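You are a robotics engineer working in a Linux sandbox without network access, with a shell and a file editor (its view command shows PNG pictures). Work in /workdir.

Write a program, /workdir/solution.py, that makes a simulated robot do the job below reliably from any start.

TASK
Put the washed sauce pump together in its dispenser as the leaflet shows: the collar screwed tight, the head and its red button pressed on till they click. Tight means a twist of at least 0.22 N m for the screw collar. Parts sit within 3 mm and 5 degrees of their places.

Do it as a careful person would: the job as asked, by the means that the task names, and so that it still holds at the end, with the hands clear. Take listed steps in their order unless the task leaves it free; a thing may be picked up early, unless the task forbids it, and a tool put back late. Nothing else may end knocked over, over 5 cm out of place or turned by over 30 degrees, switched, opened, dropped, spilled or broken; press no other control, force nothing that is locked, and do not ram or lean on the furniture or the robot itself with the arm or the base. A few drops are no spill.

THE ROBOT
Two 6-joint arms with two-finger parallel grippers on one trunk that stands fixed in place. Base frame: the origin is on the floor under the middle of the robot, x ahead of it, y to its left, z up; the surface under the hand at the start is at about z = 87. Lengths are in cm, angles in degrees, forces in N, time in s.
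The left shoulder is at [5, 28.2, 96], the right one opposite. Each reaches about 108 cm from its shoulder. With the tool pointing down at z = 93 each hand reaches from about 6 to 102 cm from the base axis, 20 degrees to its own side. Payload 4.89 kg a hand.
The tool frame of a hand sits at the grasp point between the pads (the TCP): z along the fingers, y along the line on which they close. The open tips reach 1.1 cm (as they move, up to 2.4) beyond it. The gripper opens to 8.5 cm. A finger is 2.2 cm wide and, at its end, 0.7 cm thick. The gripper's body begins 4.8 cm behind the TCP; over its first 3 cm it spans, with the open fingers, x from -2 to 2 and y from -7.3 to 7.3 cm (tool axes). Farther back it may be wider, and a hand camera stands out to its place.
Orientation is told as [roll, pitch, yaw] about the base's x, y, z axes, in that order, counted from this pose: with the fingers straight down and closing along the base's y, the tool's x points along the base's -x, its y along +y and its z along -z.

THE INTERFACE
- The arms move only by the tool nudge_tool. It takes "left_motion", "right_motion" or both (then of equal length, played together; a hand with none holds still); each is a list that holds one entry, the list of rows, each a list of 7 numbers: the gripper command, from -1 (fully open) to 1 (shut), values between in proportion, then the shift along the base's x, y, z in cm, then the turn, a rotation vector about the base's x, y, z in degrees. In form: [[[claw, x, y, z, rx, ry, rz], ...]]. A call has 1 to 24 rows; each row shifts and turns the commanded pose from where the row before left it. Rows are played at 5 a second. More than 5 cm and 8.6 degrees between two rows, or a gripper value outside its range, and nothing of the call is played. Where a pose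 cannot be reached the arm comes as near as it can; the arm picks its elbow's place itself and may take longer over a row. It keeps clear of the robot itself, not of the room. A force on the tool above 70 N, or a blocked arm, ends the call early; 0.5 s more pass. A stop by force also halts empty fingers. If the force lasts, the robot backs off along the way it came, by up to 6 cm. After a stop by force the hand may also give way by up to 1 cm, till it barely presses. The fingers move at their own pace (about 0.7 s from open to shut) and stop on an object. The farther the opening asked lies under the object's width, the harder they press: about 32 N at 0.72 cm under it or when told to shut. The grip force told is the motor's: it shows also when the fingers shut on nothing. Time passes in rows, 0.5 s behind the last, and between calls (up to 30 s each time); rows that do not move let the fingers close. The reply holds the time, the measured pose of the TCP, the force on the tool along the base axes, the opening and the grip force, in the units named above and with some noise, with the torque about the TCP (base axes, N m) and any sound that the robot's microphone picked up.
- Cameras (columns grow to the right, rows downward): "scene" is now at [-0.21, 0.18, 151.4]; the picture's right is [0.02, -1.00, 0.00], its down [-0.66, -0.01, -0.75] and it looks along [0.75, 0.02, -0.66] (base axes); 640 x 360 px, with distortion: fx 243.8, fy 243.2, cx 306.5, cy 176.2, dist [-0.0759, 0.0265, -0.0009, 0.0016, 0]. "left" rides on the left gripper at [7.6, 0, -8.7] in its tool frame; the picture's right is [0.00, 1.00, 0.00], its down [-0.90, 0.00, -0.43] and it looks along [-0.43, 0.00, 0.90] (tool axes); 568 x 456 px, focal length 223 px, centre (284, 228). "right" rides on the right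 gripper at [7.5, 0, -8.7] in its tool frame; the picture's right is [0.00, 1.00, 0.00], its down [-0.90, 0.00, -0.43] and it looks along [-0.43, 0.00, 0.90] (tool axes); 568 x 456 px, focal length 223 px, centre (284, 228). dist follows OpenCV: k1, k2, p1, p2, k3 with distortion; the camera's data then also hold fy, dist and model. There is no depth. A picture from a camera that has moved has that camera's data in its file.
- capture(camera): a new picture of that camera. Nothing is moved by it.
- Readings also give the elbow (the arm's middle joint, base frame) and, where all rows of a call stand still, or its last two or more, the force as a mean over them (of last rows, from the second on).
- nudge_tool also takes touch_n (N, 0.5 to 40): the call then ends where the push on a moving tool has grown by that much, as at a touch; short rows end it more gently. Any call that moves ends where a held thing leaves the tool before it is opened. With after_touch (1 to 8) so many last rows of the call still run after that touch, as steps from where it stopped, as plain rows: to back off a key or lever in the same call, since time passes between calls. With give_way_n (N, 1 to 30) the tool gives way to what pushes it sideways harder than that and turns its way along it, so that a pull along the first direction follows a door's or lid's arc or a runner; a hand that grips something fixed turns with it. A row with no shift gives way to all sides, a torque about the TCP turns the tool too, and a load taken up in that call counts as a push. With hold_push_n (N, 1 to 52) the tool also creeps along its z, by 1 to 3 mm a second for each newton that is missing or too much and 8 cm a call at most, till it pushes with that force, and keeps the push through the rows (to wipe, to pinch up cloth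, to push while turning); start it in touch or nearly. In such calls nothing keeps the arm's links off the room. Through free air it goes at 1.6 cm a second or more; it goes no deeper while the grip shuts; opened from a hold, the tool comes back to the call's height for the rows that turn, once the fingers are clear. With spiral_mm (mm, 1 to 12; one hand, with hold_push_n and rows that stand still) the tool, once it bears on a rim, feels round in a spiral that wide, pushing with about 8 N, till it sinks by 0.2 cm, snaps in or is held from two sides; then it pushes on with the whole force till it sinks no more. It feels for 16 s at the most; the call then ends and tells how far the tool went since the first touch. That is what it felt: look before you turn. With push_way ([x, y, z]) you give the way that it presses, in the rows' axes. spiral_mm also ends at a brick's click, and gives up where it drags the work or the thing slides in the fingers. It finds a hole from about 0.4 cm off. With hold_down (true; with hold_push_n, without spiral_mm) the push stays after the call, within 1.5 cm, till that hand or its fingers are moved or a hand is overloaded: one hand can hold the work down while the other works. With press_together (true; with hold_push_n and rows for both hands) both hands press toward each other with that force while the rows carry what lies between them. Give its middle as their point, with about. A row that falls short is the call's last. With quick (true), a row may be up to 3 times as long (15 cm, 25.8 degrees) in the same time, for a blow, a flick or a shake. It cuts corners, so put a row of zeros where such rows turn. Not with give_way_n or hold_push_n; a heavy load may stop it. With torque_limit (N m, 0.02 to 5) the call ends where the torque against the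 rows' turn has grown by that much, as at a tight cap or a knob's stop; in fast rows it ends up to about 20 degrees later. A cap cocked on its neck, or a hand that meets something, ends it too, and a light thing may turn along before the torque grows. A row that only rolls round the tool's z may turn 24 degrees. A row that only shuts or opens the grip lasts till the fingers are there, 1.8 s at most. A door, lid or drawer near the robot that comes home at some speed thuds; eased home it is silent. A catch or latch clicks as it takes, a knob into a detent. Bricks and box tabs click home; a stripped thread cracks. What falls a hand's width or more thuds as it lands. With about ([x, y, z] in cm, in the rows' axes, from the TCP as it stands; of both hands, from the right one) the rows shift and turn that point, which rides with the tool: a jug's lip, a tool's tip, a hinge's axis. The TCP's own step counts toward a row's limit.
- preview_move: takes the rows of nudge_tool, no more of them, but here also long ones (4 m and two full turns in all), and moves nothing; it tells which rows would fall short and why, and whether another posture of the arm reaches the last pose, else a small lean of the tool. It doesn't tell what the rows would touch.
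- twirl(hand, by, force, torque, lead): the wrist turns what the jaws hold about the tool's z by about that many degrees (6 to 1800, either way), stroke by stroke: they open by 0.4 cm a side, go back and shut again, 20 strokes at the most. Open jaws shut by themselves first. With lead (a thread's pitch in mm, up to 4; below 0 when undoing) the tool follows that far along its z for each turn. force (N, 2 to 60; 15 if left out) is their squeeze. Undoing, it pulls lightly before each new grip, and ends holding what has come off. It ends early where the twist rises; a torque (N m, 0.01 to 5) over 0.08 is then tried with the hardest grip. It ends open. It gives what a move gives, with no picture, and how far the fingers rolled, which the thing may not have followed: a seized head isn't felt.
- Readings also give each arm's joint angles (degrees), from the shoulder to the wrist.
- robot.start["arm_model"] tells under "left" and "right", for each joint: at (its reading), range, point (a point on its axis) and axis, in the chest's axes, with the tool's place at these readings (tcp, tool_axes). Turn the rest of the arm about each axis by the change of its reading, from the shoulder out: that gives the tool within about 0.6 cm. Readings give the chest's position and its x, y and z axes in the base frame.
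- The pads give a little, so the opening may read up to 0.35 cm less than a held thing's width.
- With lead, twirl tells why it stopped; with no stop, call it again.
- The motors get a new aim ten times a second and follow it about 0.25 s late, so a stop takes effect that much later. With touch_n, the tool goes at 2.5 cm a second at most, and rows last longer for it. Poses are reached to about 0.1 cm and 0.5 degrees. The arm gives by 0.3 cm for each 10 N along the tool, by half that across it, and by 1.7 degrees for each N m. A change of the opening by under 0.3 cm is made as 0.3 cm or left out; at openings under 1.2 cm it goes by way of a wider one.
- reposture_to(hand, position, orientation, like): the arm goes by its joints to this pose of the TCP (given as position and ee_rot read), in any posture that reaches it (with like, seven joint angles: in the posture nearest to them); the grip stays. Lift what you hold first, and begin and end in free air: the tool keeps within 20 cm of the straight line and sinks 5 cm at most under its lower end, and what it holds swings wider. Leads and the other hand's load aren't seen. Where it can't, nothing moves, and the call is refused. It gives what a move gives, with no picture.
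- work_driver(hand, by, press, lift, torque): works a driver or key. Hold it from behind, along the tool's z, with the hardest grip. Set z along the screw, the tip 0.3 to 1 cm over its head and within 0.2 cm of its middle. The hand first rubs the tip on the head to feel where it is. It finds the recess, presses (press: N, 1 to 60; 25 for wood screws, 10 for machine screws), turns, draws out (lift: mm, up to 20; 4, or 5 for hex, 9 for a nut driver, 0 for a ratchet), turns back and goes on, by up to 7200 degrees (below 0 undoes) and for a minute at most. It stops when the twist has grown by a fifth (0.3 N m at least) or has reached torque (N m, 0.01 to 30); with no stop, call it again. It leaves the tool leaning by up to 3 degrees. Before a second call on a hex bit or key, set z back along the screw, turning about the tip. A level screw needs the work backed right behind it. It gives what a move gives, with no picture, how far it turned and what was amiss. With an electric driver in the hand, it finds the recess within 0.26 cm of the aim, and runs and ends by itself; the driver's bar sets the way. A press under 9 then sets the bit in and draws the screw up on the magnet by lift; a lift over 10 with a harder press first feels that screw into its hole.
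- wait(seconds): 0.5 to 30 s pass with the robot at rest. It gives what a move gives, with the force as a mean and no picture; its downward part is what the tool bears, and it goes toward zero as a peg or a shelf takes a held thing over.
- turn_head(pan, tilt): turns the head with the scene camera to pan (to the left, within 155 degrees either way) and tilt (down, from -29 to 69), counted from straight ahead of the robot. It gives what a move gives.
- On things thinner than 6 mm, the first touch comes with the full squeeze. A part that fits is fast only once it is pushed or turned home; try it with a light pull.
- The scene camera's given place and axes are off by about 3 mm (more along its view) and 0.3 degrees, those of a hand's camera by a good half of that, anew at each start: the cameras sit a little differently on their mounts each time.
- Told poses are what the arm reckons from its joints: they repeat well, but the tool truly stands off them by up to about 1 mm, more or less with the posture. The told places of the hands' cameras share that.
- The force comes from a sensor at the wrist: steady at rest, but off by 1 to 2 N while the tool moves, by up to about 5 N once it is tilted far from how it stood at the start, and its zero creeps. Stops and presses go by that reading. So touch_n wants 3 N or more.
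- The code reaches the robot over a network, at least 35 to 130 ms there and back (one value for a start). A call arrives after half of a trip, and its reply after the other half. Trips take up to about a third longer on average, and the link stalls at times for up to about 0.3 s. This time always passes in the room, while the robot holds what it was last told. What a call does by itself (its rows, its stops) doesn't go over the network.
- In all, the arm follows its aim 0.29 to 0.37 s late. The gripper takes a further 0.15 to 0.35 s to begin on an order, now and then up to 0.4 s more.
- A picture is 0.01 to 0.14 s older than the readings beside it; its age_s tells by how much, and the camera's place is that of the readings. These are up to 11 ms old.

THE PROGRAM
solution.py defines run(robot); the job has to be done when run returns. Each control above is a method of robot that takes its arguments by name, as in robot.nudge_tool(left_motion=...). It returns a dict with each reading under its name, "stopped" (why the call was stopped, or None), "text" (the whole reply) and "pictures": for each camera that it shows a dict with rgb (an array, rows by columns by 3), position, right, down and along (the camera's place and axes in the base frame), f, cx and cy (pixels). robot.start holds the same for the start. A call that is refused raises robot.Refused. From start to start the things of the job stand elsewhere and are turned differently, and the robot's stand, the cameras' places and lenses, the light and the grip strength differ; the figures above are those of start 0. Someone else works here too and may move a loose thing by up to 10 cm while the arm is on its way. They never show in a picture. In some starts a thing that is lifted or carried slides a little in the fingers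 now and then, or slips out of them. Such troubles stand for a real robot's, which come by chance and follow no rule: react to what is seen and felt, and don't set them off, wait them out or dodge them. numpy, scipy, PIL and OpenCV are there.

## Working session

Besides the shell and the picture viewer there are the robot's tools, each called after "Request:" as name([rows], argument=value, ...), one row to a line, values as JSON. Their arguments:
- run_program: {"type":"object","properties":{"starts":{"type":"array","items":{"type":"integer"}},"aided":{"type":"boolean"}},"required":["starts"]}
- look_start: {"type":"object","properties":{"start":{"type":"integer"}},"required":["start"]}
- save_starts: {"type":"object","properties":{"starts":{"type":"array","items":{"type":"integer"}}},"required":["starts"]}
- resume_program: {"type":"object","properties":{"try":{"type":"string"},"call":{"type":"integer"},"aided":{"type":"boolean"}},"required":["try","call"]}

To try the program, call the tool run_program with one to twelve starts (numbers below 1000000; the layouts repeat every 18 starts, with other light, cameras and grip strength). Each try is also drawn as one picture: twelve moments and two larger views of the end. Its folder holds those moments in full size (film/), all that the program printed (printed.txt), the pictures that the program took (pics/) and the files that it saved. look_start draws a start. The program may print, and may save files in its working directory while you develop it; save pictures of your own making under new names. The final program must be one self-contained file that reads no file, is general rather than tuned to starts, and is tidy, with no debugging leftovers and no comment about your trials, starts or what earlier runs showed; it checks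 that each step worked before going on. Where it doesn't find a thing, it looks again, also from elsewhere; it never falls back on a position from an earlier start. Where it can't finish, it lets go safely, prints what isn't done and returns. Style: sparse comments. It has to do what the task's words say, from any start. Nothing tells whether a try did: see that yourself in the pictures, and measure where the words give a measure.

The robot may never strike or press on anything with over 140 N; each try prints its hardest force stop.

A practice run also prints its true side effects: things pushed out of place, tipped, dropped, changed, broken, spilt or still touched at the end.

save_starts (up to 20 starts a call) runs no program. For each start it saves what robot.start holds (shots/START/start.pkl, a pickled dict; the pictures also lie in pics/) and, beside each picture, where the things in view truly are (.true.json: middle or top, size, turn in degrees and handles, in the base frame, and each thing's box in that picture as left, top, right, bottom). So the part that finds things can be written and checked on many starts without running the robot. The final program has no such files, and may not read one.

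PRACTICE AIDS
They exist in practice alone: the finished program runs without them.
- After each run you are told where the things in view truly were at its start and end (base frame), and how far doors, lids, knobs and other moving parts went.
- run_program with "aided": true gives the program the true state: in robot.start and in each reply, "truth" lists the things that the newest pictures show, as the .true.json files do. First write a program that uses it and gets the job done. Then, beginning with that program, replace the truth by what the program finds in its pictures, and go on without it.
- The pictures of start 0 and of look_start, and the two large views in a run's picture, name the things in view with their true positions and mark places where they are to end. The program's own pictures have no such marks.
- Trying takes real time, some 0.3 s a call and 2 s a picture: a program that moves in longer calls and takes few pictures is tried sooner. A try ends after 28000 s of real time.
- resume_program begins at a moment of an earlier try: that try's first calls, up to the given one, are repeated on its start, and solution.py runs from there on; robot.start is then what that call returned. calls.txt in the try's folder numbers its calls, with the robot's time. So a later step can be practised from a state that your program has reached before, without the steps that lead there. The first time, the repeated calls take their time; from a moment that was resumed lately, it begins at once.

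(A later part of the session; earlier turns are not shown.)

```bash
cd /workdir; cat src/e_scene.py src/f_plan.py
```

```text
# ---------------------------------------------------------------- knowing where things are

# For the search: a part's colour, the radius of its spot and the heights of that spot over what it lies on.
SPOTS = {'gasket': ('green', 3.2, [0.9]), 'bush': ('orange', 1.5, [1.2]), 'ring': ('yellow', 1.2, [0.8]),
         'button': ('red', 1.4, [0.8]), 'plunger': ('blue', 1.0, [1.1]), 'collar': ('black', 2.5, [3.2]),
         'barrel': ('white', 1.6, [1.8, 8.6]), 'head': ('white', 1.6, [1.5]), 'spring': ('steel', 1.1, [1.2, 3.6]),
         'ball': ('steel', 0.8, [0.8])}
TWO_ENDED = ('ring', 'spring')


def enough(name):
    """The match above which a part counts as seen."""
    return {'ball': 0.15, 'spring': 0.2}.get(name, 0.33)


def attitudes(name):
    """The ways in which a part may stand or lie, roughly: for each, its turns about the vertical."""
    rolls = {'ball': (0,), 'ring': (0, 40, 90), 'spring': (0, 90), 'barrel': (0, 180, 85), 'plunger': (0, 93),
             'head': (0, 30, -30, 90, -90, 160, -160)}.get(name, (0, 180, 45, 90, 135))
    return [[turn(Z, yaw) @ turn(X, roll) for yaw in range(0, 360 if roll % 180 or name == 'head' else 1, 30)] for roll in rolls]


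class Scene:
    def __init__(self):
        self.board = Thing(BOARD, Pose([62, 0, BOARD_TOP]))
        self.dispenser = Thing(DISPENSER, self.board.pose)
        self.sheet = Thing(SHEET, Pose())
        self.loose, self.fitted, self.clues = {}, {}, {}

    def things(self, *but):
        fixed = [Thing(shape, self.board.pose) for shape in SOCKETS + KEEP_OUT] + [Thing(LEAFLET, self.sheet.pose)]
        return fixed + [thing for thing in (self.board, self.dispenser, *self.fitted.values(), *self.loose.values())
                        if all(thing is not other for other in but)]

    def screens(self, *but):
        """The things that may hide others."""
        return [thing for thing in self.things(*but) if thing.shape not in KEEP_OUT]

    def ground(self, points):
        """The height of what lies under some points."""
        on_board = self.board.distance(points * [1, 1, 0] + (BOARD_TOP - 0.4) * Z) < 0
        on_dispenser = norm((points - self.dispenser.pose.p)[..., :2]) < 5.0
        return np.where(on_dispenser, BOARD_TOP + 9.7, np.where(on_board, BOARD_TOP, COUNTER))

    def rested(self, shape, pose):
        points = pose @ shape.skin
        return pose.shifted(Z * (self.ground(points) - points[:, 2]).max())

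    def find_board(self, views):
        self.board.pose = sweep(self.board, views, 24, 1.2, np.arange(-20, 21, 4))[0]
        refine([self.board], [UPRIGHT], views, scales=(6, 4, 3, 2, 1.4, 1))
        self.dispenser.pose = self.board.pose
        self.sheet.pose = self.board.pose @ Pose([20, 10, COUNTER - BOARD_TOP])
        return match(self.board, views) > 0.2

    def find_fixtures(self, views):
        self.sheet.pose = sweep(self.sheet, views, 5, 0.5, np.arange(-10, 11, 2))[0]
        refine([self.sheet], [UPRIGHT], views, scales=(3, 2, 1.4, 1))
        self.track_dispenser(views)

    def track_dispenser(self, views):
        """Refits the dispenser to the views; what is fitted to it goes along."""
        def fitted_from(pose):
            stack = [Thing(part.shape, part.pose.shifted(pose.p - self.dispenser.pose.p)) for part in self.fitted.values()]
            found = Thing(DISPENSER, pose)
            refine([found], [LEVEL], views, stack)
            return found.pose, match(found, views, stack)
        pose, score = fitted_from(self.dispenser.pose)
        if score < 0.35:
            pose, score = max((pose, score), fitted_from(sweep(self.dispenser, views, 12, 0.4)[0]), key=lambda fit: fit[1])
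        if DEBUG: print('    dispenser', (pose.p - self.dispenser.pose.p).round(2), round(score, 2))
        if score < 0.25:
            raise Trouble('the dispenser is not to be seen')
        for part in self.fitted.values():
            part.pose = part.pose.shifted(pose.p - self.dispenser.pose.p)
        self.dispenser.pose = pose

    def label_bearing(self, views):
        """Which way the dispenser's red label faces."""
        angles = np.arange(0, 360, 0.5)
        outward = heading(angles)[:, None]
        points = self.dispenser.pose.p + 5.3 * outward + np.arange(1.5, 8, 0.1)[:, None] * Z
        total, weights = np.zeros((2, *points.shape[:2]))
        for view in views:
            weight = ramp(dot(unit(view.camera.p - points), outward), 0.25, 1) ** 2
            weight *= view.sample(view.beside(self.loose.values()), view.project(points))
            total, weights = total + weight * view.sample(view.mask('red'), view.project(points)), weights + weight
        red = ndimage.uniform_filter1d(total / (weights + 1e-3), 8, axis=1).max(1)
        stretches, count = ndimage.label(ndimage.grey_closing(red, 30) > 0.4)
        if count:
            label = angles[stretches == 1 + np.bincount(stretches)[1:].argmax()]
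            if DEBUG: print('    label', label[0], label[-1])
            if np.ptp(label) > 35:
                return label.mean()
        return None

    def calibrate(self, views, hands):
        """Fits the cameras' mounts to the things that stand flat at a known height."""
        flat = [part for name, part in self.loose.items() if SPOTS[name][0] != 'steel' and name != 'button' and part.pose.tilt < 0.5
                and abs(self.rested(part.shape, part.pose).p[2] - part.pose.p[2]) < 0.02]
        others = self.screens(self.board, self.dispenser, *flat)
        refine([self.dispenser, self.board, *flat], [LEVEL] + [UPRIGHT] * (1 + len(flat)), views, others, hands=hands)

    def fit(self, name, pose, views):
        """A part fitted to the views from a guess, and how well it matches them."""
        part, others = Thing(SHAPES[name], pose), self.screens(self.loose.get(name))
        others = [thing for thing in others if thing.distance(part.middle[None])[0] < 12]
        refine([part], [FREE], views, others)
        if name == 'ball' or (name in TWO_ENDED and part.pose.tilt > 90):
            part.pose = part.pose.turned(part.pose.R.T if name == 'ball' else turn(part.pose.x, 180), part.middle)
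        score = match(part, views, others)
        if min(part.pose.tilt, 180 - part.pose.tilt) < (12 if name == 'spring' else 4.5):
            level = Thing(part.shape, part.pose.turned(swing(part.pose.z, np.sign(part.pose.z[2]) * Z), part.middle))
            rested = self.rested(part.shape, level.pose)
            resting = abs(rested.p[2] - level.pose.p[2]) < (0.45 if name in ('spring', 'ball') else 0.22)
            level.pose = rested if resting else level.pose
            refine([level], [UPRIGHT if resting else (1, 1, 1, 0.01, 0.01, 20)], views, others, (1.4, 1, 0.8))
            part, score = level, max(score, match(level, views, others))
        afloat = abs(clearance(others, part.pose @ part.shape.skin).min())
        return part, score * (1 - 0.6 * ramp(afloat, 0.25, 1.0))

    def track(self, name, views):
        """Refits a loose part, either way up, to close views; it is forgotten if they do not show it."""
        part = self.loose[name]
        fits = [self.fit(name, part.pose, views)]
        if name in ('gasket', 'bush', 'collar', 'button'):
            fits.append(self.fit(name, part.pose.turned(turn(part.pose.x, 180), part.middle), views))
        found, score = max(fits, key=lambda fit: fit[1] + 0.02 * fit[0].pose.z[2])
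        if DEBUG: print('    track', name, [(round(s, 2), round(p.pose.tilt)) for p, s in fits])
        if score < enough(name):
            return self.lose(name, part.middle)
        self.loose[name] = found
        return True

    def lose(self, name, near):
        self.loose.pop(name, None)
        self.clues[name] = near

    def spots(self, name, views, around, reach):
        """Places that look like a part, each with its strength, the strongest first."""
        colour, size, heights = SPOTS[name]
        spans = np.arange(-reach, reach, 0.25), np.arange(-reach, reach, 0.25)
        if around is None:
            around, spans = self.board.pose.p, (np.arange(-24, 27, 0.25), np.arange(-46, 46, 0.25))
        points = around + np.dstack(np.meshgrid(*spans, [0.0]))
        known = [Thing(LEAFLET, self.sheet.pose)]
        if colour not in HUES:
            known += [self.dispenser, *self.fitted.values(), *(part for other, part in self.loose.items() if other != name)]
        found = []
        for height in heights:
            points[..., 2] = self.ground(points) + height
            found += vote(colour, size, points, views, known)
        barred = [thing for thing in self.things() if thing.shape in (LEAFLET, *KEEP_OUT)]
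        return [(spot, strength) for spot, strength in sorted(found, key=lambda found: -found[1])[:30]
                if clearance(barred, spot[None])[0] > 0][:8]

    def search(self, name, views, around=None, reach=0.0):
        """Looks for a part all over the work place, or near a point."""
        shape, others = SHAPES[name], self.screens(self.loose.get(name))
        anchor = 1.2 * Z if name in ('head', 'plunger') else shape.middle
        yaws = (-10, 0, 10) if shape.radius > 4 else (0,)
        best, most, spots = None, enough(name), self.spots(name, views, around, reach)
        for spot, strength in spots:
            if most > 0.55 or (most > 0.35 and strength < 0.6 * spots[0][1]):
                break
            near = sorted([view for view in views if view.sees(spot[None] + Z, others)[0]],
                          key=lambda view: norm(view.camera.p - spot))[:6]
            if len(near) < 2:
                continue
            guesses = [max((sweep(Thing(shape, self.rested(shape, Pose(spot - R @ anchor, R))), near[:4],
                                  min(1.8, 0.5 * shape.radius), 0.3, yaws) for R in turns), key=lambda guess: guess[1])
                       for turns in attitudes(name)]
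            for pose, outline in guesses:
                if outline < 0.7 * max(guess[1] for guess in guesses) and pose is not guesses[0][0]:
                    continue
                part, score = self.fit(name, pose, near)
                if DEBUG > 1: print('   ', name, spot.round(1), round(strength, 2), round(pose.tilt), round(outline, 2), part.middle.round(1), round(part.pose.tilt), round(score, 2))
                score *= 1 - 0.1 * ramp(part.pose.tilt, 0, 180)
                if score > most:
                    best, most = part, score
        if DEBUG and (around is not None or DEBUG > 1 or not best): print('    search', name, best and best.middle.round(1), best and round(best.pose.tilt), round(most, 2))
        if best:
            self.loose[name] = best
        return best is not None


# ---------------------------------------------------------------- choosing a grasp

@dataclass(frozen=True)
class Grip:
    """A stretch of a part's axis where the jaws may take it, how deep they should, and how far off the axis."""
    low: float
    high: float
    width: float
    depth: float
    squeeze: float = 0.8
    offset: float = 0.0


GRIPS = {'gasket': [Grip(0.4, 0.8, 1.25, 0.33, squeeze=0.4, offset=1.575)],
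         'barrel': [Grip(8.8, 9.8, 3.3, 0.85), Grip(6.2, 8.2, 2.8, 1.2)],
         'ball': [Grip(0.8, 0.8, 1.6, 0.5, squeeze=0.45)],
         'spring': [Grip(3.1, 4.5, 2.1, 1.3, squeeze=0.5)],
         'plunger': [Grip(7.0, 9.2, 1.2, 2.0)],
         'bush': [Grip(0.8, 1.8, 3.2, 0.85)],
         'collar': [Grip(2.0, 4.5, 5.5, 1.7)],
         'ring': [Grip(0.0, 1.2, 2.5, 0.9)],
         'head': [Grip(0.0, 2.42, 3.4, 1.8, squeeze=3.4)],
         'button': [Grip(0.0, 1.1, 3.0, 0.8, squeeze=3.0)]}
SPINS = Pose(R=np.array([turn(Z, angle) for angle in range(0, 360, 15)]))
STANDOFF, RELEASE = 4.5, 0.9


@dataclass
class Plan:
    cost: float
    hand: Hand
    grip: Grip
    opening: float
    hold: Pose  # the tool in the part's frame
    goal: Pose  # where the part is let go
    final: bool


@functools.cache
def holds(name):
    """Ways to hold a part, as cost, grip and the tool's pose in the part's frame, cheapest first."""
    found = []
    for grip, lean in itertools.product(GRIPS[name], range(-170, 190, 10)):
        R = turn(Y, lean) @ DOWN
        line = np.linspace(grip.low, grip.high, 15)[:, None] * Z
        anchor = line[7] + (line[-1] - line[7]) * np.cos(np.radians(lean))
        for depth, shift in itertools.product({0.33, (0.33 + grip.depth) / 2, grip.depth}, (0, 0.45, -0.45, 0.8, -0.8)):
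            tip = Pose(anchor + R @ [shift, grip.offset, depth], R)
            x, _, z = tip.local(line).T
            firm = min(np.minimum(-z, 2 * (1.1 - np.abs(x))).max(), grip.depth)
            if firm > 0.3 and not (shift and grip.offset):
                found.append((1.5 * (1 - firm / grip.depth) + 0.5 * abs(shift) + abs(lean) / 1000, grip, tip.backed(tip_reach(grip.width))))
    return sorted(found, key=lambda hold: hold[0])


def strain(hand, tools, widths, things, aside, limit):
    """What it costs to bring a hand to each of a row of poses from some way aside; endless if it cannot be done."""
    lean, slack = 180 - tools.tilt, np.minimum(hand.slack(tools), hand.slack(tools.shifted(aside)))
    cost = lean / 30 + 0.5 * ramp(slack, 4, 0) + np.abs(hand.roll(tools)) / 600
    cost[(lean > 62) | (slack < 0.3)] = np.inf
    for width, shift, least, good in ((widths[0], 0, 0.07, 0.07), (widths[1], 0, 0.07, 0.07), (widths[1], 0.5 * Z, 0.07, 0.55),
                                      (widths[1], aside / 2, 0.2, 0.6), (widths[1], aside, 0.3, 0.6)):
        live = np.flatnonzero(cost < limit)
        if len(live):
            fingers, body = hand.room(tools.shifted(shift)[live], things, width)
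            cost[live] += np.where((fingers < least) | (body < 0.4), np.inf, 2.5 * np.maximum(good - fingers, 0) + 0.2 * ramp(body, 2, 0.4))
    return np.where(cost < limit, cost, np.inf)


def fingers_clear(grip, holds_, part, opening):
    """Whether the gripper, at a row of poses in the part's frame, touches the part with its pads alone."""
    def gaps(width):
        balls = gripper_balls(round(width, 2))
        return (part.distance(holds_ @ balls[:, :3]) - balls[:, 3]).min(1)
    return (gaps(grip.width) > -0.12) & (gaps(opening) > 0.15)


def plan_grasp(hand, name, part, things, destination, limit):
    """The best way for a hand to take a part so that it can bring it to a destination, or None.

    The destination gives, for a hand, a grip, a hold and a cost limit, the cost and the pose to let the part go at."""
    best, shape = None, part.shape
    level = part.pose.R.T @ np.cross(Z, part.pose.z)
    spins = SPINS @ Pose(R=turn(Z, bearing(level) - 90 if name != 'head' and part.pose.tilt > 1 else 0))
    for cost, grip, hold in holds(name):
        if cost >= limit:
            break
        spun = spins @ hold
        tools = part.pose @ spun
        if (180 - tools.tilt).min() / 30 + cost >= limit:
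            continue
        if name != 'head':
            end, goal = destination(hand, grip, hold, limit - cost)
        for gap, tight in ((0.4, 0),) if grip.offset else ((1.0, 0), (0.6, 0.25), (0.35, 0.7)):
            spent, opening = cost + tight + (0 if name == 'head' else end), grip.width + 2 * gap
            if spent >= limit:
                break
            costs = spent + strain(hand, tools, (grip.width, opening), things, -STANDOFF * tools.z, limit - spent)
            costs[~fingers_clear(grip, spun, shape, opening)] = np.inf
            for index in np.argsort(costs):
                total = costs[index]
                if total >= limit:
                    break
                if name == 'head':
                    end, goal = destination(hand, grip, spun[index], limit - total)
                    total += end
                if total < limit:
                    turned = goal if name == 'head' else goal @ spins[index].inverse()
                    best, limit = Plan(total, hand, grip, opening, spun[index], turned, False), total - 0.03
    return best
```

```bash
cd /workdir; cat src/g_job.py src/x_dev.py src/x_truth.py; cat vt.py
```

```text
# ---------------------------------------------------------------- the job

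@dataclass(frozen=True)
class Seat:
    """Over the dispenser's foot: where a part's bottom is brought and where it first meets the pump; how far it may fall."""
    height: float
    entry: float
    fall: float


SEATS = {'gasket': Seat(10.8, 11.2, 0.3), 'barrel': Seat(3.2, 11.6, 3.0), 'ball': Seat(12.75, 13.0, 0.7),
         'spring': Seat(10.0, 13.0, 1.6), 'plunger': Seat(10.0, 13.0, 0.1), 'bush': Seat(12.2, 19.4, 0.5),
         'collar': Seat(10.85, 15.3, 0.5), 'ring': Seat(14.45, 19.4, 1.5), 'head': Seat(18.15, 19.4, 0.1),
         'button': Seat(20.55, 21.25, 0.1)}
HOVER = 2.5
COLLAR_TIGHT = 9.95


class Job:
    def __init__(self, robot):
        self.robot = robot
        self.hands = [Hand(robot, 'left'), Hand(robot, 'right')]
        self.scene = Scene()
        self.parked = set()
        self.witness = None  # the hand whose camera last measured the pump
        self.spout = None

    # -- getting about

    def look(self, hand):
        return View(self.robot.capture(camera=hand.side)['pictures'][hand.side], hand)

    def travel(self, hand, pose):
        stopped = hand.follow(hand.route(pose, self.scene.things()), rest=1)
        if stopped or norm(hand.pose.p - pose.p) > 1:
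            raise Trouble(stopped or 'the arm fell short')

    def park(self, hand):
        if hand not in self.parked:
            self.travel(hand, hand.rolled(np.array([38.0, hand.sign * 48, COUNTER + 33]), -Z, 0))
            self.parked.add(hand)

    def go(self, hand, pose):
        self.park(self.hands[hand is self.hands[0]])
        self.parked.discard(hand)
        self.travel(hand, pose)

    def circle(self, hand, station, rolls=(-115, 0, 115)):
        """Pictures from round a place of the TCP, or from as near to it as the arm gets."""
        offsets = np.array(sorted(itertools.product(range(-15, 7, 3), range(-12, 13, 3), (0, 3, 6)), key=norm))
        hand.opening, views = OPEN, []
        for roll in sorted(rolls, reverse=bool(hand.roll(hand.pose) > 0)):
            poses = Pose.row([hand.rolled(station + offset, -Z, roll) for offset in offsets])
            good = np.flatnonzero((hand.slack(poses) > 0.5) & (hand.gaps(poses, self.scene.things()) > 2))
            if len(good):
                self.go(hand, poses[good[0]])
                views.append(self.look(hand))
        return views

    def nearest_hand(self, point):
        return max(self.hands, key=lambda hand: min(hand.slack(hand.rolled(point, -Z, 0)), 6) + 0.1 * hand.sign * point[1])

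    # -- finding things

    def find_board(self):
        views = [View(self.robot.start['pictures'][hand.side], hand) for hand in self.hands]
        for x in (48, 38, 58):
            if self.scene.find_board(views):
                return
            for hand in self.hands:
                hand.slide(hand.rolled(np.array([x, hand.sign * 18, COUNTER + 33]), turn(Y, -12) @ -Z, 0), 12, rest=1)
            views = [self.look(hand) for hand in self.hands]
        raise Trouble('the parts board is not to be seen')

    def survey(self, ahead=3.0):
        """Looks over the whole work place with both hands, and for all the parts that are missing."""
        views = []
        for hand in sorted(self.hands, key=lambda hand: hand in self.parked):
            for aside in (27, 8):
                views += self.circle(hand, self.scene.board.pose @ [ahead, hand.sign * aside, 23])
        return views

    def search(self, name):
        clue = self.scene.clues.pop(name, None)
        if clue is not None:
            station = np.array([*clue[:2], COUNTER + 24])
            if self.scene.search(name, self.circle(self.nearest_hand(station), station), clue, 14):
                return
        for ahead in (3, -10):
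            if self.scene.search(name, self.survey(ahead)):
                return
        raise Trouble('it is not to be seen')

    def take_stock(self):
        scene = self.scene
        self.find_board()
        views = self.survey()
        scene.find_fixtures(views)
        scene.calibrate(views, self.hands)
        for name in SPOTS:
            scene.search(name, views)
        scene.calibrate(views, self.hands)

    def inspect(self, hand):
        """Looks at the pump from all round."""
        top = max((part.pose @ part.shape.skin)[:, 2].max() for part in (self.scene.dispenser, *self.scene.fitted.values()))
        views = self.circle(hand, np.array([*self.scene.dispenser.pose.p[:2], max(top + 5, COUNTER + 21)]))
        self.scene.track_dispenser(views)
        self.witness = hand
        return views

    def find_label(self):
        foot = self.scene.dispenser.pose.p
        hand, views = self.witness, []
        for aside in (0, 8, -8):
            views += self.circle(hand, foot + [-13, aside, 17], rolls=(0,))
            label = self.scene.label_bearing(views)
            if label is not None:
                self.spout = label + 90
                return
        raise Trouble("the dispenser's label is not to be seen")

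    # -- planning

    def seat(self, name):
        return Pose(self.scene.dispenser.pose.p + SEATS[name].height * Z, turn(Z, self.spout if name == 'head' else 0))

    def onto_pump(self, name, things):
        seat, pump = SEATS[name], [self.scene.dispenser, *self.scene.fitted.values()]
        goals = self.seat(name) @ (SPINS[:1] if name == 'head' else SPINS)
        lifts = np.arange(0, seat.fall + 0.01, 0.05)

        def destination(hand, grip, hold, limit):
            widths = grip.width, grip.width + RELEASE
            if (180 - hold.tilt) / 30 >= limit:
                return np.inf, None
            tools = (goals[0] @ hold).shifted(lifts[:, None] * Z)
            tight = np.flatnonzero(np.minimum(*[hand.room(tools, pump, width)[0] for width in widths]) < 0.075)
            if len(tight) and tight[-1] == len(lifts) - 1:
                return np.inf, None
            lift = lifts[tight[-1] + 1] if len(tight) else 0
            ends = goals.shifted(lift * Z)
            costs = strain(hand, ends @ hold, widths, things, (seat.entry + HOVER - seat.height - lift) * Z, limit)
            return costs.min() + 0.3 * lift + (180 - hold.tilt) / 150, ends[costs.argmin()]
        return destination

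    def onto_counter(self, name, things, upright):
        """A free spot in front of the board, with the part standing or lying on its side."""
        shape = SHAPES[name]
        spots = self.scene.board.pose @ [(-17, aside, 0) for aside in (0, 10, -10, 20, -20)]
        spots = [spot for spot in spots if clearance(things, spot[None] + 6 * Z)[0] > 5.5
                 and all(norm((spot - part.middle)[:2]) > 8 for part in self.scene.loose.values() if part in things)]

        def destination(hand, grip, hold, limit):
            R = np.eye(3) if upright else max((turn(hold.y, side) for side in (90, -90)), key=lambda R: -(R @ hold.z)[2])
            if not spots or angle_between(R @ hold.z, -Z) / 30 >= min(limit, 2.1):
                return np.inf, None
            rest = Pose(-R @ shape.middle * [1, 1, 0] - (shape.skin @ R.T)[:, 2].min() * Z, R)
            for lift in (0, 0.3):
                ends = Pose([*spots[0][:2], COUNTER + lift]) @ SPINS @ rest
                tools = ends @ hold
                costs = strain(hand, tools, (grip.width, grip.width + RELEASE), things, -STANDOFF * tools.z, limit)
                if np.isfinite(costs.min()):
                    break
            return costs.min() + 2 * lift, ends[costs.argmin()]
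        return destination

    def plan(self, name, first=None):
        """The best grasp that brings the part onto the pump; failing that, one that brings it where it is easier to take."""
        part = self.scene.loose[name]
        things = self.scene.things(part)
        twins = [part]
        if name in TWO_ENDED and part.pose.tilt > 25:
            twins.append(Thing(part.shape, part.pose.turned(turn(part.pose.x, 180), part.middle)))
        first = first or self.nearest_hand(part.middle + 5 * Z)
        for final, destination in ((True, self.onto_pump(name, things)), (False, self.onto_counter(name, things, True)),
                                   (False, self.onto_counter(name, things, False))):
            best, limit = None, 7.5
            for hand, twin in itertools.product(sorted(self.hands, key=lambda hand: hand is not first), twins):
                plan = plan_grasp(hand, name, twin, things, destination, limit - 0.5 * (hand is not first and best is not None))
                if plan:
                    best, limit, plan.final, self.scene.loose[name] = plan, plan.cost, final, twin
            if best:
                return best
        raise Trouble('no grasp reaches it')

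    # -- handling

    def holding(self, hand, grip):
        return abs(hand.width - grip.width + 0.1) < 0.4 and hand.width > hand.opening + 0.12

    def fetch(self, name):
        """Picks a part up and returns the plan that it was taken by."""
        scene = self.scene
        if name not in scene.loose:
            self.search(name)
        hand = self.plan(name).hand
        if hand is not self.witness:
            self.inspect(hand)
        part = scene.loose[name]
        top = (part.pose @ part.shape.skin)[:, 2].max()
        views = self.circle(hand, np.array([*part.middle[:2], max(top + 6, part.middle[2] + 10)]))
        if not scene.track(name, views):
            raise Trouble('it is no longer where it was seen')
        plan = self.plan(name, hand)
        hand, part = plan.hand, scene.loose[name]
        tool = part.pose @ plan.hold
        self.note('plan', name, plan)
        hand.opening = plan.opening
        self.go(hand, tool.backed(STANDOFF))
        others = scene.screens(part)
        last = match(part, [self.look(hand)], others)
        self.note('last look', name, last)
        if last < 0.4 * enough(name):
            scene.lose(name, part.middle)
            raise Trouble('it is no longer where it was seen')
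        if plan.grip.offset:
            stopped = hand.slide(tool.backed(0.7), 2, touch_n=4) or hand.slide(tool.backed(-0.2), 0.3, touch_n=3)
        else:
            stopped = hand.slide(tool, 1.5, touch_n=4)
        self.note('down', name, hand, tool)
        if stopped and norm(hand.pose.p - tool.p) > 0.3:
            raise Trouble('the fingers met something on the way down')
        hand.grip(plan.grip.width - plan.grip.squeeze)
        self.note('closed', name, hand, tool)
        if not self.holding(hand, plan.grip):
            raise Trouble('the fingers did not close on it')
        hand.load = Thing(part.shape, hand.pose.inverse() @ part.pose)
        hand.load.pose = hand.load.pose.shifted((plan.hold.local(part.shape.middle) - hand.load.middle) * Y)
        if name == 'ball':
            hand.load.pose = hand.load.pose.turned(DOWN @ hand.load.pose.R.T, hand.load.middle)
        scene.lose(name, part.middle)
        stopped = hand.slide(hand.pose.shifted(4 * Z), 4)
        if stopped or not self.holding(hand, plan.grip):
            raise Trouble('it slipped out of the fingers')
        return plan

    def see_load(self, hand, name):
        """Measures how the part sits in the fingers, where it may have slid."""
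        view, expected = self.look(hand), hand.pose @ hand.load.pose
        fits = []
        for slid in (0, 0.5, 1.0):
            part = Thing(hand.load.shape, expected.shifted(-slid * Z))
            refine([part], [(0.08, 0.03, 0.3 if slid else 0.15, 0.3, 2, 2)], [view], axes=hand.pose.R)
            fits.append((match(part, [view]) - 0.05 * bool(slid), part))
        score, part = max(fits, key=lambda fit: fit[0])
        self.note('load', name, hand, part, fits)
        if score > enough(name):
            hand.load.pose = hand.pose.inverse() @ part.pose
        return view

    def let_go(self, hand, width):
        hand.grip(width + RELEASE)
        hand.load = None
        hand.slide(hand.pose.backed(STANDOFF))

    def set_down(self, plan, name):
        hand = plan.hand
        self.go(hand, (plan.goal @ hand.load.pose.inverse()).shifted(4 * Z))
        self.see_load(hand, name)
        hand.slide((plan.goal @ hand.load.pose.inverse()).shifted(-0.2 * Z), 1, touch_n=3)
        part = Thing(hand.load.shape, hand.pose @ hand.load.pose)
        self.let_go(hand, plan.grip.width)
        self.scene.loose[name] = part

    def put_on(self, plan, name):
        """Brings the held part to its seat on the pump."""
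        hand, seat = plan.hand, SEATS[name]
        for attempt in range(3):
            cost, goal = self.onto_pump(name, self.scene.things())(hand, plan.grip, self.upright_hold(hand), 9)
            if not np.isfinite(cost):
                raise Trouble('it sits badly in the fingers')
            entry = Pose(self.scene.dispenser.pose.p + seat.entry * Z, goal.R)
            if name == 'bush':
                entry = entry.shifted((self.scene.fitted['plunger'].pose @ [0, 0, 9.4] - entry.p) * [1, 1, 0])
            self.go(hand, entry.shifted(HOVER * Z) @ hand.load.pose.inverse())
            self.see_load(hand, name)
            if not self.holding(hand, plan.grip):
                raise Trouble('it slipped out of the fingers')
            hold = hand.load.pose.inverse()
            hand.slide(entry.shifted(max(0.6, goal.p[2] - entry.p[2]) * Z) @ hold, 3, rest=1)
            hand.slide(entry.shifted(max(0.5, goal.p[2] - entry.p[2]) * Z) @ hold, 1)
            self.note('aligned', name, hand)
            inside = entry.shifted(max(-0.8, goal.p[2] - entry.p[2]) * Z)
            stopped = hand.slide(inside @ hold, 0.5, touch_n=4)
            self.note('entered', name, hand, goal @ hold)
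            if not stopped and inside.p[2] > goal.p[2] + 0.7:
                stopped = hand.slide(goal.shifted(0.6 * Z) @ hold, 1.5, touch_n=6)
            if not stopped and name != 'ball':
                stopped = hand.slide(goal.shifted(-0.2 * Z) @ hold, 0.4, touch_n=4)
            self.note('seated', name, hand, goal @ hold)
            short = (hand.pose @ hand.load.pose).p[2] - goal.p[2]
            if short < {'head': 1.15, 'button': 0.45}.get(name, 0.3):
                return goal
            hand.play([STILL] * 2, hold_push_n=8, spiral_mm=4, push_way=[0, 0, -1])
            self.note('spiral', name, hand, goal @ hold)
            short = (hand.pose @ hand.load.pose).p[2] - goal.p[2]
            if short < {'head': 1.0, 'button': 0.3}.get(name, 0.3):
                return goal
            hand.slide(hand.pose.shifted((entry.p[2] + HOVER - goal.p[2] - short) * Z), 3)
        raise Trouble('it does not go on')

    def upright_hold(self, hand):
        return hand.load.pose.inverse()

    def heard_snap(self, hand):
        return any(sound in hand.reply['text'] for sound in ('snap', 'click'))

    def press_held(self, hand, goal):
        """Pushes the held part on till it clicks or would slide in the fingers."""
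        end = (goal @ hand.load.pose.inverse()).p[2]
        snapped = False
        for _ in range(14):
            hand.play([(0, 0, -0.1, 0, 0, 0)] * 2)
            self.note('press', '', hand, goal @ hand.load.pose.inverse())
            snapped = self.heard_snap(hand)
            if snapped or hand.force[2] > 28 or hand.pose.p[2] < end - 0.1:
                break
        hand.play([(0, 0, max(hand.force[2] - 2, 0) / 90, 0, 0, 0)] * 3)
        return snapped

    def press_on_top(self, hand, name):
        """Presses with the finger tips, astride the head's stud or on the button's crown."""
        opening, top = {'head': (1.35, 2.42), 'button': (0.0, 1.4)}[name]
        seat = self.seat(name)
        tools = seat @ SPINS @ Pose((top + tip_reach(opening) + 1.5) * Z, DOWN)
        hand.opening = opening
        self.go(hand, tools[np.argmin(np.abs(hand.roll(tools)) + 1000 * (abs(tools.x @ seat.x) < 0.9))])
        hand.slide(hand.pose.shifted(-1.8 * Z), 0.8, touch_n=4)
        hand.play([STILL] * 8, hold_push_n=34)
        self.note('top', name, hand, hand.pose)
        snapped = self.heard_snap(hand)
        hand.slide(hand.pose.backed(STANDOFF))
        return snapped

    def screw_collar(self, hand):
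        """Turns the collar on in strokes till the twist rises, then tightens it in small steps."""
        grip = GRIPS['collar'][0]
        station = self.scene.dispenser.pose.p + (COLLAR_TIGHT + 3.3 + tip_reach(grip.width)) * Z
        total = 0.0
        hand.opening = grip.width + 1.2
        self.go(hand, hand.rolled(station + 5 * Z, -Z, 130))
        for _ in range(9):
            hand.grip(grip.width + 1.2)
            if norm(hand.pose.p - station) > 2:
                hand.slide(hand.rolled(station, -Z, 130), 2.5, touch_n=6)
            else:
                back = 130 - hand.roll(hand.pose)
                count = int(abs(back) / 22) + 1
                hand.play([(0, 0, 0, 0, 0, back / count)] * count)
                hand.slide(hand.rolled(station, -Z, 130))
            hand.grip(0)
            if not self.holding(hand, grip):
                raise Trouble('the fingers did not close on it')
            start, rest = hand.roll(hand.pose), hand.torque[2]
            step = 20 if total < 800 else 8
            stopped = hand.play([(0, 0, -0.3 * step / 360, 0, 0, -step)] * (240 // step), torque_limit=0.12)
            self.note('stroke', total, hand, hand.pose)
            if stopped:
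                for _ in range(20):
                    if hand.torque[2] - rest > 0.36:
                        break
                    hand.play([(0, 0, 0, 0, 0, -1.5), STILL, STILL])
                    self.note('tighten', round(hand.torque[2] - rest, 2), hand, hand.pose)
            total += start - hand.roll(hand.pose)
            if hand.torque[2] - rest > 0.3:
                self.let_go(hand, grip.width + 0.3)
                return
        self.let_go(hand, grip.width + 0.3)
        raise Trouble('it does not get tight')

    def check(self, hand, name):
        """Looks whether the part sits in its place on the pump."""
        scene = self.scene
        seat = self.seat(name)
        if name == 'collar':
            seat = seat.shifted((COLLAR_TIGHT - SEATS[name].height) * Z)
        if name in ('ball', 'spring'):
            self.go(hand, hand.rolled(seat.p * [1, 1, 0] + [0, 0, COUNTER + 19], -Z, 0))
            self.go(hand, hand.pose.shifted(-7.6 * hand.pose.x))
            self.look(hand)
            return
        part = scene.fitted[name] = Thing(SHAPES[name], seat)
        views = self.inspect(hand)
        seat, others = part.pose, scene.screens(part)
        refine([part], [FREE], views, others)
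        self.note('check', name, part, seat, match(part, views, others))

    def fit_part(self, name):
        if name == 'head' and self.spout is None:
            self.find_label()
        plan = self.fetch(name)
        while not plan.final:
            self.set_down(plan, name)
            plan = self.fetch(name)
        hand = plan.hand
        goal = self.put_on(plan, name)
        snapped = name not in ('head', 'button') or self.press_held(hand, goal)
        self.let_go(hand, plan.grip.width)
        if not snapped:
            self.press_on_top(hand, name)
        if name == 'collar':
            self.screw_collar(hand)
        self.check(hand, name)

    def recover(self, name):
        for hand in self.hands:
            if hand not in self.parked:
                if hand.load:
                    self.scene.lose(name, hand.pose.p)
                hand.load = None
                hand.grip(hand.width + RELEASE)
                hand.slide(hand.pose.backed(STANDOFF))

    def note(self, *args):
        pass

    def run(self):
        self.take_stock()
        for name in SEATS:
            for attempt in range(4):
                try:
                    self.fit_part(name)
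                    break
                except Trouble as trouble:
                    print(f'{name}: {trouble}')
                    self.recover(name)
            else:
                print('not done', name)
                break
        for hand in self.hands:
            self.park(hand)


def run(robot):
    Job(robot).run()


DEBUG = 1
np.set_printoptions(precision=2, suppress=True, linewidth=200)


class Spy:
    def __init__(self, robot):
        self.robot, self.start, self.shots, self.calls = robot, robot.start, [], 0
        note_truth(robot.start)

    def __getattr__(self, name):
        def call(**kw):
            r = getattr(self.robot, name)(**kw)
            self.calls += 1
            note_truth(r)
            self.seen = [NAMES.get(t['name'], t['name']) for t in r.get('truth', [])]
            if name != 'capture' and (any(w in r['text'] for w in ('heard', 'leant', 'reach', 'blocked', 'left the')) or (r['stopped'] and 'as much as was asked' not in r['stopped'])):
                print('      *', self.calls, r['stopped'], '|', [l[:200] for l in r['text'].split('\n') if any(w in l for w in ('heard', 'leant', 'reach', 'blocked'))])
            return r
        return call


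def rel(name):
    if name not in TRUTH or 'dispenser' not in TRUTH:
        return ''
    t = TRUTH[name]
    return f"true {np.subtract(t['centre'], [*TRUTH['dispenser']['centre'][:2], 0])} tilt {t['tilt']} yaw {t['yaw']}"


class DevJob(Job):
    def look(self, hand):
        r = self.robot.capture(camera=hand.side)
        pic = dict(r['pictures'][hand.side])
        view = View(pic, hand)
        pic['png'] = cv2.imencode('.png', pic.pop('rgb'))[1]
        self.robot.shots.append(dict(tag=getattr(self, 'now', ''), call=self.robot.calls, side=hand.side, pic=pic, p=hand.pose.p, R=hand.pose.R, width=hand.width,
                                     truth=dict(TRUTH), mount=(hand.mount.p, hand.mount.R), load=hand.load and (hand.load.pose.p, hand.load.pose.R),
                                     dispenser=self.scene.dispenser.pose.p, fitted={n: (t.pose.p, t.pose.R) for n, t in self.scene.fitted.items()}))
        return view

    def fit_part(self, name):
        self.now = name
        print(f'== {name} call {self.robot.calls}')
        self.save()
        super().fit_part(name)

    def save(self):
        sc = self.scene
        pp = lambda t: (np.array(t.p), np.array(t.R))
        pickle.dump(dict(mount=[pp(h.mount) for h in self.hands], fix=[pp(t.pose) for t in (sc.board, sc.dispenser, sc.sheet)],
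                         loose={n: pp(t.pose) for n, t in sc.loose.items()}, fitted={n: pp(t.pose) for n, t in sc.fitted.items()}),
                    open(f'state{self.robot.calls:03d}.pkl', 'wb'))

    def note(self, what, name, *a):
        err = lambda part: (part.middle - TRUTH[name]['centre']) if name in TRUTH else ''
        if what == 'plan':
            p, part = a[0], self.scene.loose[name]
            tool = part.pose @ p.hold
            print(f'  plan {p.hand.side} cost {p.cost:.2f} final {p.final} lean {180 - tool.tilt:.0f}/{180 - (p.goal @ p.hold).tilt:.0f} open {p.opening:.2f} '
                  f'hold {p.hold.p} err {err(part)} tilt {part.pose.tilt:.0f}/{TRUTH.get(name, {}).get("tilt")}')
        elif what == 'last look':
            print(f'  last {a[0]:.2f}')
        elif what == 'load':
            hand, part, fits = a
            d = hand.pose.inverse() @ part.pose
            print(f'  load {[round(f[0], 2) for f in fits]} moved {d @ part.shape.middle - hand.load.middle} turned {turn_vector(d.R @ hand.load.pose.R.T).round(1)} '
                  f'err {err(part)} tilt {part.pose.tilt:.1f}/{TRUTH.get(name, {}).get("tilt")} w {hand.width}')
        elif what == 'aligned':
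            self.look(a[0])
            print('  aligned', rel(name))
        elif what == 'check':
            part, seat, score = a
            print(f'  check off {part.pose.p - seat.p} tilt {part.pose.tilt:.1f} yaw {bearing(part.pose.x):.1f} m {score:.2f} |', rel(name),
                  '| disp', self.scene.dispenser.pose.p[:2] - TRUTH['dispenser']['centre'][:2] if TRUTH else '', TRUTH.get('dispenser', {}).get('yaw'))
        else:
            hand, tool = a
            print(f'  {what} {name} d {hand.pose.p - tool.p} w {hand.width} F {hand.force} Tz {hand.torque[2]} roll {hand.roll(hand.pose):.0f}', 'STOP' if hand.reply['stopped'] else '',
                  hand.reply['text'].split('\n')[-1][:200] if what in ('spiral', 'top') else '')


def run(robot):
    spy = Spy(robot)
    try:
        DevJob(spy).run()
    finally:
        pickle.dump(spy.shots, open('dev.pkl', 'wb'))


import pickle
NAMES = {'neck gasket': 'gasket', 'pump barrel': 'barrel', 'valve ball': 'ball', 'return spring': 'spring', 'pump plunger': 'plunger',
         'guide bush': 'bush', 'screw collar': 'collar', 'portion ring': 'ring', 'pump head': 'head', 'push button': 'button',
         'sauce dispenser': 'dispenser'}
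TRUTH = {}


def note_truth(reply):
    for t in reply.get('truth', []):
        TRUTH[NAMES.get(t['name'], t['name'])] = t


def true_thing(name, t=None):
    t = t or TRUTH[name]
    shape = DISPENSER if name == 'dispenser' else SHAPES[name]
    R = turn(Z, t['yaw']) @ turn(X, t['tilt'])
    return Thing(shape, Pose(np.array(t['centre']) - R @ shape.middle, R))
import sys,time,pickle,glob
src=''.join(open(f'/workdir/src/{f}').read() for f in ('a_geometry.py','b_parts.py','c_vision.py','d_motion.py','e_scene.py','f_plan.py','g_job.py','x_truth.py'))
exec(compile(src,'src','exec'))
DEBUG=False
from ds import load,grid,out
np.set_printoptions(precision=2,suppress=True,linewidth=170)
STARTS=[0,1,2,5,6,7,11,12,13,14,15,17]
class H:
    def __init__(s,side): s.side=side; s.mount=Pose()
def views(s,cal=True):
    S=load(s); hands={k:H(k) for k in('left','right')}; V=[]
    if cal:
        try:
            for k,m in pickle.load(open(f'/workdir/v/mount{s}.pkl','rb')).items(): hands[k].mount=Pose(*m)
        except FileNotFoundError: pass
    for x in S:
        h=hands[x['side']]; h.pose=Pose(x['p'],x['R']); h.width=x['width']
        v=View(x['pic'],h); v.tag=x['tag']; v.truth=x['truth']; v.rgb=x['pic']['rgb']; V.append(v)
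    return V,list(hands.values())
def crop(v,things,centre,half,sc=6,others=(),dots=True):
    c=np.round(v.project(centre)).astype(int)
    M=np.array([[sc,0,(half-c[0])*sc+(sc-1)/2],[0,sc,(half-c[1])*sc+(sc-1)/2]],float)
    im=cv2.warpAffine(v.rgb,M,(2*half*sc,2*half*sc),flags=cv2.INTER_CUBIC)
    for t in things if dots else ():
        e=Edges(t,v,[o for o in list(things)+list(others) if o is not t],most=2000)
        for p,o in zip(v.project(t.pose@e.points),e.outer):
            q=M@[*p,1]; cv2.circle(im,(int(round(q[0])),int(round(q[1]))),1,(255,0,255) if o else (0,255,255),-1)
    return im[::-1,::-1]
def scene(s):
    V,hands=views(s,False); D=pickle.load(open(f'/workdir/v/scene{s}.pkl','rb')); sc=Scene()
    for h in hands: h.mount=Pose(*D['mount'][h.side])
    for t,p in zip((sc.board,sc.dispenser,sc.sheet),D['fix']): t.pose=Pose(*p)
    sc.loose={n:Thing(SHAPES[n],Pose(*p)) for n,p in D['loose'].items()}
    return V,hands,sc
def dev(folder):
    S=pickle.load(open(glob.glob(f'/workdir/runs/{folder}*/dev.pkl')[0],'rb')); hands={k:H(k) for k in('left','right')}; V=[]
    for x in S:
        h=hands[x['side']]; h.pose=Pose(x['p'],x['R']); h.width=x['width']; h.mount=Pose(*x['mount'])
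        x['pic']['rgb']=cv2.imdecode(x['pic']['png'],1)
        v=View(x['pic'],h); v.tag=x['tag']; v.truth=x['truth']; v.rgb=x['pic']['rgb']; v.x=x; V.append(v)
    return V,list(hands.values())
def state(folder,hands,call=None):
    fs=sorted(glob.glob(f'/workdir/runs/{folder}*/state*.pkl'))
    f=fs[0] if call is None else [f for f in fs if int(f[-7:-4])<=call][-1]
    D=pickle.load(open(f,'rb')); sc=Scene()
    for h,m in zip(hands,D['mount']): h.mount=Pose(*m)
    for t,p in zip((sc.board,sc.dispenser,sc.sheet),D['fix']): t.pose=Pose(*p)
    sc.loose={n:Thing(SHAPES[n],Pose(*p)) for n,p in D['loose'].items()}
    sc.fitted={n:Thing(SHAPES[n],Pose(*p)) for n,p in D['fitted'].items()}
    return sc
```

Request:
run_program(starts=[9,16], aided=true)

```text
start 9: the program ran to its end; ended at 827 s after 375 calls; force stops 0; side effects: none; picture: runs/019_start9/film.png
truly, at the start (base frame, cm): neck gasket middle [56.5, 20.5, 88.7], turned -90.0 degrees; pump barrel middle [65.0, 20.5, 92.7], turned -90.0 degrees; valve ball middle [61.0, 29.7, 88.6], turned -9.0 degrees; return spring middle [69.7, 17.8, 90.0], turned 6.0 degrees; pump plunger middle [65.0, -9.5, 92.5], turned -90.0 degrees; guide bush middle [69.8, 2.0, 88.7], turned -91.0 degrees; portion ring middle [62.5, -29.2, 87.6], turned -136.0 degrees; screw collar middle [58.2, -16.1, 90.1], turned -161.0 degrees; pump head middle [47.9, -10.9, 89.3], turned 84.0 degrees; push button middle [48.9, 17.1, 88.5], turned 158.0 degrees; sauce dispenser middle [56.0, 4.5, 93.4], turned -90.0 degrees; striped glass cloth middle [86.6, 44.8, 120.9], its own corners [[96.2, 48.3, 118.6], [91.8, 34.4, 119.2], [91.7, 35.2, 121.6], [73.7, 55.9, 122.2]], 25% lying open; sanitiser spray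 trigger middle [76.8, -28.7, 109.5], turned to -0.0 degrees (shut 0.0, open 20.0); sauce pump parts board middle [59.0, 4.5, 88.6], turned -90.0 degrees; sauce pump leaflet middle [84.5, 14.7, 100.3], turned -87.0 degrees
truly, at the end (base frame, cm): pump plunger middle [56.0, 4.5, 102.5], turned -73.0 degrees; portion ring middle [56.0, 4.5, 102.9], turned -104.0 degrees; screw collar middle [56.0, 4.5, 100.0], turned -152.0 degrees; pump head middle [55.8, 7.1, 107.5], turned 93.0 degrees; push button middle [55.9, 4.5, 109.0], turned 146.0 degrees; dish cloth middle [61.0, -49.5, 87.1], its own corners [[49.1, -37.7, 87.4], [49.1, -61.4, 87.2], [73.0, -61.4, 87.1], [73.0, -37.6, 87.3]], 100% lying open; dinner plate middle [61.0, 65.5, 88.2], turned -180.0 degrees; sanitiser spray trigger middle [76.8, -28.7, 109.5], turned to -0.0 degrees (shut 0.0, open 20.0)
truly, parts that move: sanitiser spray trigger turns from 0 (shut) to 20 (open) degrees: -0 at the start, -0 to -0 on the way, -0 at the end
0.12 -0.05] w 3.36 F [ 0.2 -0.1  1.3] Tz 0.0 roll 17  
  load [np.float64(0.18), np.float64(0.06), np.float64(0.05)] moved [ 0.02 -0.03 -0.11] turned [ 0.  -1.3  0.5] err [ 0.11 -5.37  0.11] tilt 1.3/1 w 3.36
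  aligned true [  0.    2.7 109.2] tilt 1 yaw 91.0
  entered head d [-0.05 -0.03  0.97] w 3.36 F [-0.4 -0.2  2.2] Tz 0.02 roll 16 STOP 
  seated head d [-0.05 -0.03  0.97] w 3.36 F [-0.4 -0.2  2.2] Tz 0.02 roll 16 STOP 
  press  d [-0.04 -0.03  0.95] w 3.36 F [-0.1 -0.2  5.2] Tz 0.02 roll 16  
  press  d [-0.04 -0.01  0.87] w 3.36 F [-0.2 -0.6  7.5] Tz 0.02 roll 16  
  press  d [-0.02  0.01  0.81] w 3.36 F [-0.3 -0.6  9.3] Tz 0.03 roll 16  
  press  d [0.04 0.04 0.59] w 3.36 F [-0.2 -0.6  9.1] Tz 0.01 roll 16  
  press  d [-0.03  0.01  0.52] w 3.36 F [ 0.1 -0.2 11.5] Tz 0.0 roll 16  
  press  d [-0.01  0.03  0.48] w 3.36 F [-0.2 -0.5 13.8] Tz 0.01 roll 16  
  press  d [-0.02  0.04  0.42] w 3.36 F [-0.6 -1.  17.3] Tz 0.01 roll 16  
  press  d [-0.01  0.01  0.37] w 3.36 F [-0.6 -0.5 19.7] Tz 0.02 roll 16  
      * 327 None | ['heard: snap']
  press  d [ 0.    0.03 -0.01] w 3.36 F [-1.  -0.8 17.3] Tz 0.03 roll 16  
    dispenser [ 0.01  0.01 -0.  ] 0.75
  check off [-0.05 -0.   -0.02] tilt 1.1 yaw -84.0 m 0.42 | true [ -0.1   2.6 107.5] tilt 0 yaw 91.0 | disp [-0.04 -0.04] -90.0
== button call 336
    dispenser [ 0.1  -0.05 -0.  ] 0.71
    track button [(np.float64(0.8), 0), (np.float64(0.58), 180)]
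  plan left cost 0.01 final True lean 0/0 open 5.00 hold [0.   0.   2.67] err [ 0.04 -0.03 -0.02] tilt 0/0
  last 0.71
  down button d [ 0.01 -0.01  0.02] w 4.99 F [-0.4 -0.4  0.7] Tz 0.01 roll -4  
  closed button d [ 0.01 -0.01  0.02] w 3.01 F [-0.7 -0.6  1. ] Tz 0.01 roll -4  
  load [np.float64(0.48), np.float64(0.43), np.float64(0.07)] moved [-0.01 -0.02  0.04] turned [0.  0.4 0. ] err [ 0.01 -0.01 -0.04] tilt 0.4/0 w 3.01
  aligned true [ -0.1  -0.1 110.2] tilt 1 yaw 146.0
  entered button d [-0.04 -0.01  0.1 ] w 3.01 F [-0.5 -0.6  2.2] Tz 0.01 roll -5  
  seated button d [-0.05 -0.    0.1 ] w 3.01 F [-0.3 -0.3  1.2] Tz 0.0 roll -5 STOP 
  press  d [-0.05 -0.01  0.09] w 3.01 F [-0.7 -0.2  4.5] Tz 0.0 roll -5  
  press  d [-0.03 -0.02  0.07] w 3.01 F [-0.8 -0.2  8.4] Tz 0.0 roll -5  
      * 365 None | ['heard: snap']
  press  d [-0.01 -0.06 -0.01] w 3.01 F [-1.3  0.3 11.1] Tz 0.0 roll -5  
    dispenser [-0.   -0.01 -0.  ] 0.7
  check off [-0.09  0.03 -0.02] tilt 0.9 yaw 14.7 m 0.66 | true [ -0.1   0.  109. ] tilt 1 yaw 146.0 | disp [ 0.06 -0.1 ] -90.0

start 16: the program ran to its end; ended at 485 s after 211 calls; force stops 0; side effects: none; picture: runs/019_start16/film.png
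truly, at the start (base frame, cm): neck gasket middle [66.5, 10.5, 88.7], turned -90.0 degrees; pump barrel middle [75.0, 10.5, 92.7], turned -90.0 degrees; valve ball middle [71.1, 20.5, 88.6], turned 142.0 degrees; return spring middle [60.6, 15.4, 90.0], turned 13.0 degrees; pump plunger middle [75.0, -19.5, 92.5], turned -90.0 degrees; guide bush middle [79.8, 0.4, 88.7], turned 33.0 degrees; portion ring middle [76.2, -37.3, 87.6], turned 14.0 degrees; screw collar middle [66.9, -20.9, 90.1], turned 44.0 degrees; pump head middle [76.7, -27.9, 89.3], turned 28.0 degrees; push button middle [57.6, 5.2, 88.5], turned 165.0 degrees; sauce dispenser middle [66.0, -5.5, 93.4], turned -90.0 degrees; sauce pump parts board middle [69.0, -5.5, 88.6], turned -90.0 degrees
truly, at the end (base frame, cm): neck gasket middle [65.9, -5.5, 99.0], turned -113.0 degrees; pump barrel middle [65.9, -5.5, 95.9], turned -105.0 degrees; return spring middle [60.6, 15.4, 90.0], turned 13.0 degrees; pump plunger middle [75.0, -19.5, 92.5], turned -90.0 degrees; guide bush middle [79.8, 0.4, 88.7], turned 33.0 degrees; portion ring middle [76.2, -37.3, 87.6], turned 14.0 degrees; screw collar middle [66.9, -20.9, 90.1], turned 44.0 degrees; pump head middle [76.6, -27.8, 89.3], turned 20.0 degrees; push button middle [57.6, 5.2, 88.5], turned 165.0 degrees
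truly, parts that move: detergent pump head slides from 0 (shut) to 18 (open) mm: -0 at the start, -0 to -0 on the way, -0 at the end
d [np.float64(0.53), np.float64(0.34), np.float64(0.3)] moved [-0.07  0.    0.05] turned [-0.2 -0.   0.1] err [-0.01 -0.1   0.  ] tilt 0.1/0 w 3.2
  aligned true [ -0.1   0.  104.9] tilt 0 yaw -104.0
  entered barrel d [ 0.12 -0.04  7.48] w 3.2 F [ 0.3 -0.3 -1.4] Tz 0.01 roll -1  
  seated barrel d [-0.06 -0.03 -0.02] w 3.2 F [-0.4  0.3  0.8] Tz 0.01 roll -1 STOP 
    dispenser [ 0.03  0.   -0.  ] 0.8
  check off [-0.18  0.03  0.08] tilt 0.4 yaw -2.2 m 0.64 | true [-0.1 -0.1 95.9] tilt 0 yaw -105.0 | disp [-0.03 -0.08] -90.0
== ball call 87
    track ball [(np.float64(0.24), 0)]
  plan left cost 0.06 final True lean 0/0 open 3.60 hold [0.   0.   2.74] err [ 0.03 -0.03 -0.03] tilt 0/0
  last 0.14
  down ball d [ 0.02 -0.02 -0.02] w 3.6 F [ 0.1 -0.5 -0.2] Tz 0.03 roll -6  
  closed ball d [ 0.02 -0.02 -0.03] w 1.6 F [ 0.3 -0.9 -0.6] Tz 0.03 roll -6  
  load [np.float64(0.13), np.float64(0.07), np.float64(0.02)] moved [ 0.    0.   -0.03] turned [-0.  -0.1 -0. ] err [ 0.01 -0.01 -0.03] tilt 0.3/1 w 1.6
  aligned true [  0.   -0.1 102.2] tilt 1 yaw 125.0
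  entered ball d [-0.09  0.04 -0.  ] w 1.6 F [ 0.4 -0.4 -0.6] Tz 0.02 roll -1  
  seated ball d [-0.09  0.04 -0.  ] w 1.6 F [ 0.4 -0.4 -0.6] Tz 0.02 roll -1  
ball: there is no clear way for the arm
== ball call 109
    search ball None None 0.15
    search ball None None 0.15
    dispenser [ 0.07  0.13 -0.  ] 0.73
    track ball [(np.float64(0.21), 0)]
  plan right cost 0.09 final True lean 0/0 open 3.60 hold [0.   0.   2.74] err [ 14.34 -20.66  -3.63] tilt 0/61
  last 0.12
  down ball d [ 0.13 -0.05 -0.05] w 3.6 F [-0.7  0.2  1.1] Tz 0.01 roll 14  
  closed ball d [ 0.12 -0.05 -0.04] w 1.19 F [-0.3  0.1  1.1] Tz 0.01 roll 14  
ball: the fingers did not close on it
== ball call 186
    track ball [(np.float64(0.16), 0)]
  plan right cost 0.28 final True lean 0/0 open 3.60 hold [0.45 0.   2.74] err [ 14.31 -20.83  -3.63] tilt 0/61
  last 0.10
  down ball d [ 0.06 -0.04 -0.03] w 3.57 F [-0.5 -0.1  0.4] Tz 0.0 roll 0  
  closed ball d [ 0.06 -0.04 -0.04] w 1.19 F [-0.1 -0.4  0.4] Tz 0.0 roll 0  
ball: the fingers did not close on it
== ball call 198
    track ball [(np.float64(0.21), 0)]
  plan right cost 0.45 final True lean 0/0 open 3.60 hold [0.8  0.   2.74] err [ 14.02 -20.84  -3.63] tilt 0/61
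  last 0.20
  down ball d [ 0.02 -0.06  0.07] w 3.64 F [-0.5  0.1  1.2] Tz 0.0 roll 1  
  closed ball d [ 0.02 -0.06  0.07] w 1.16 F [-1.3 -0.2  1.1] Tz 0.01 roll 1  
ball: the fingers did not close on it
not done ball
```

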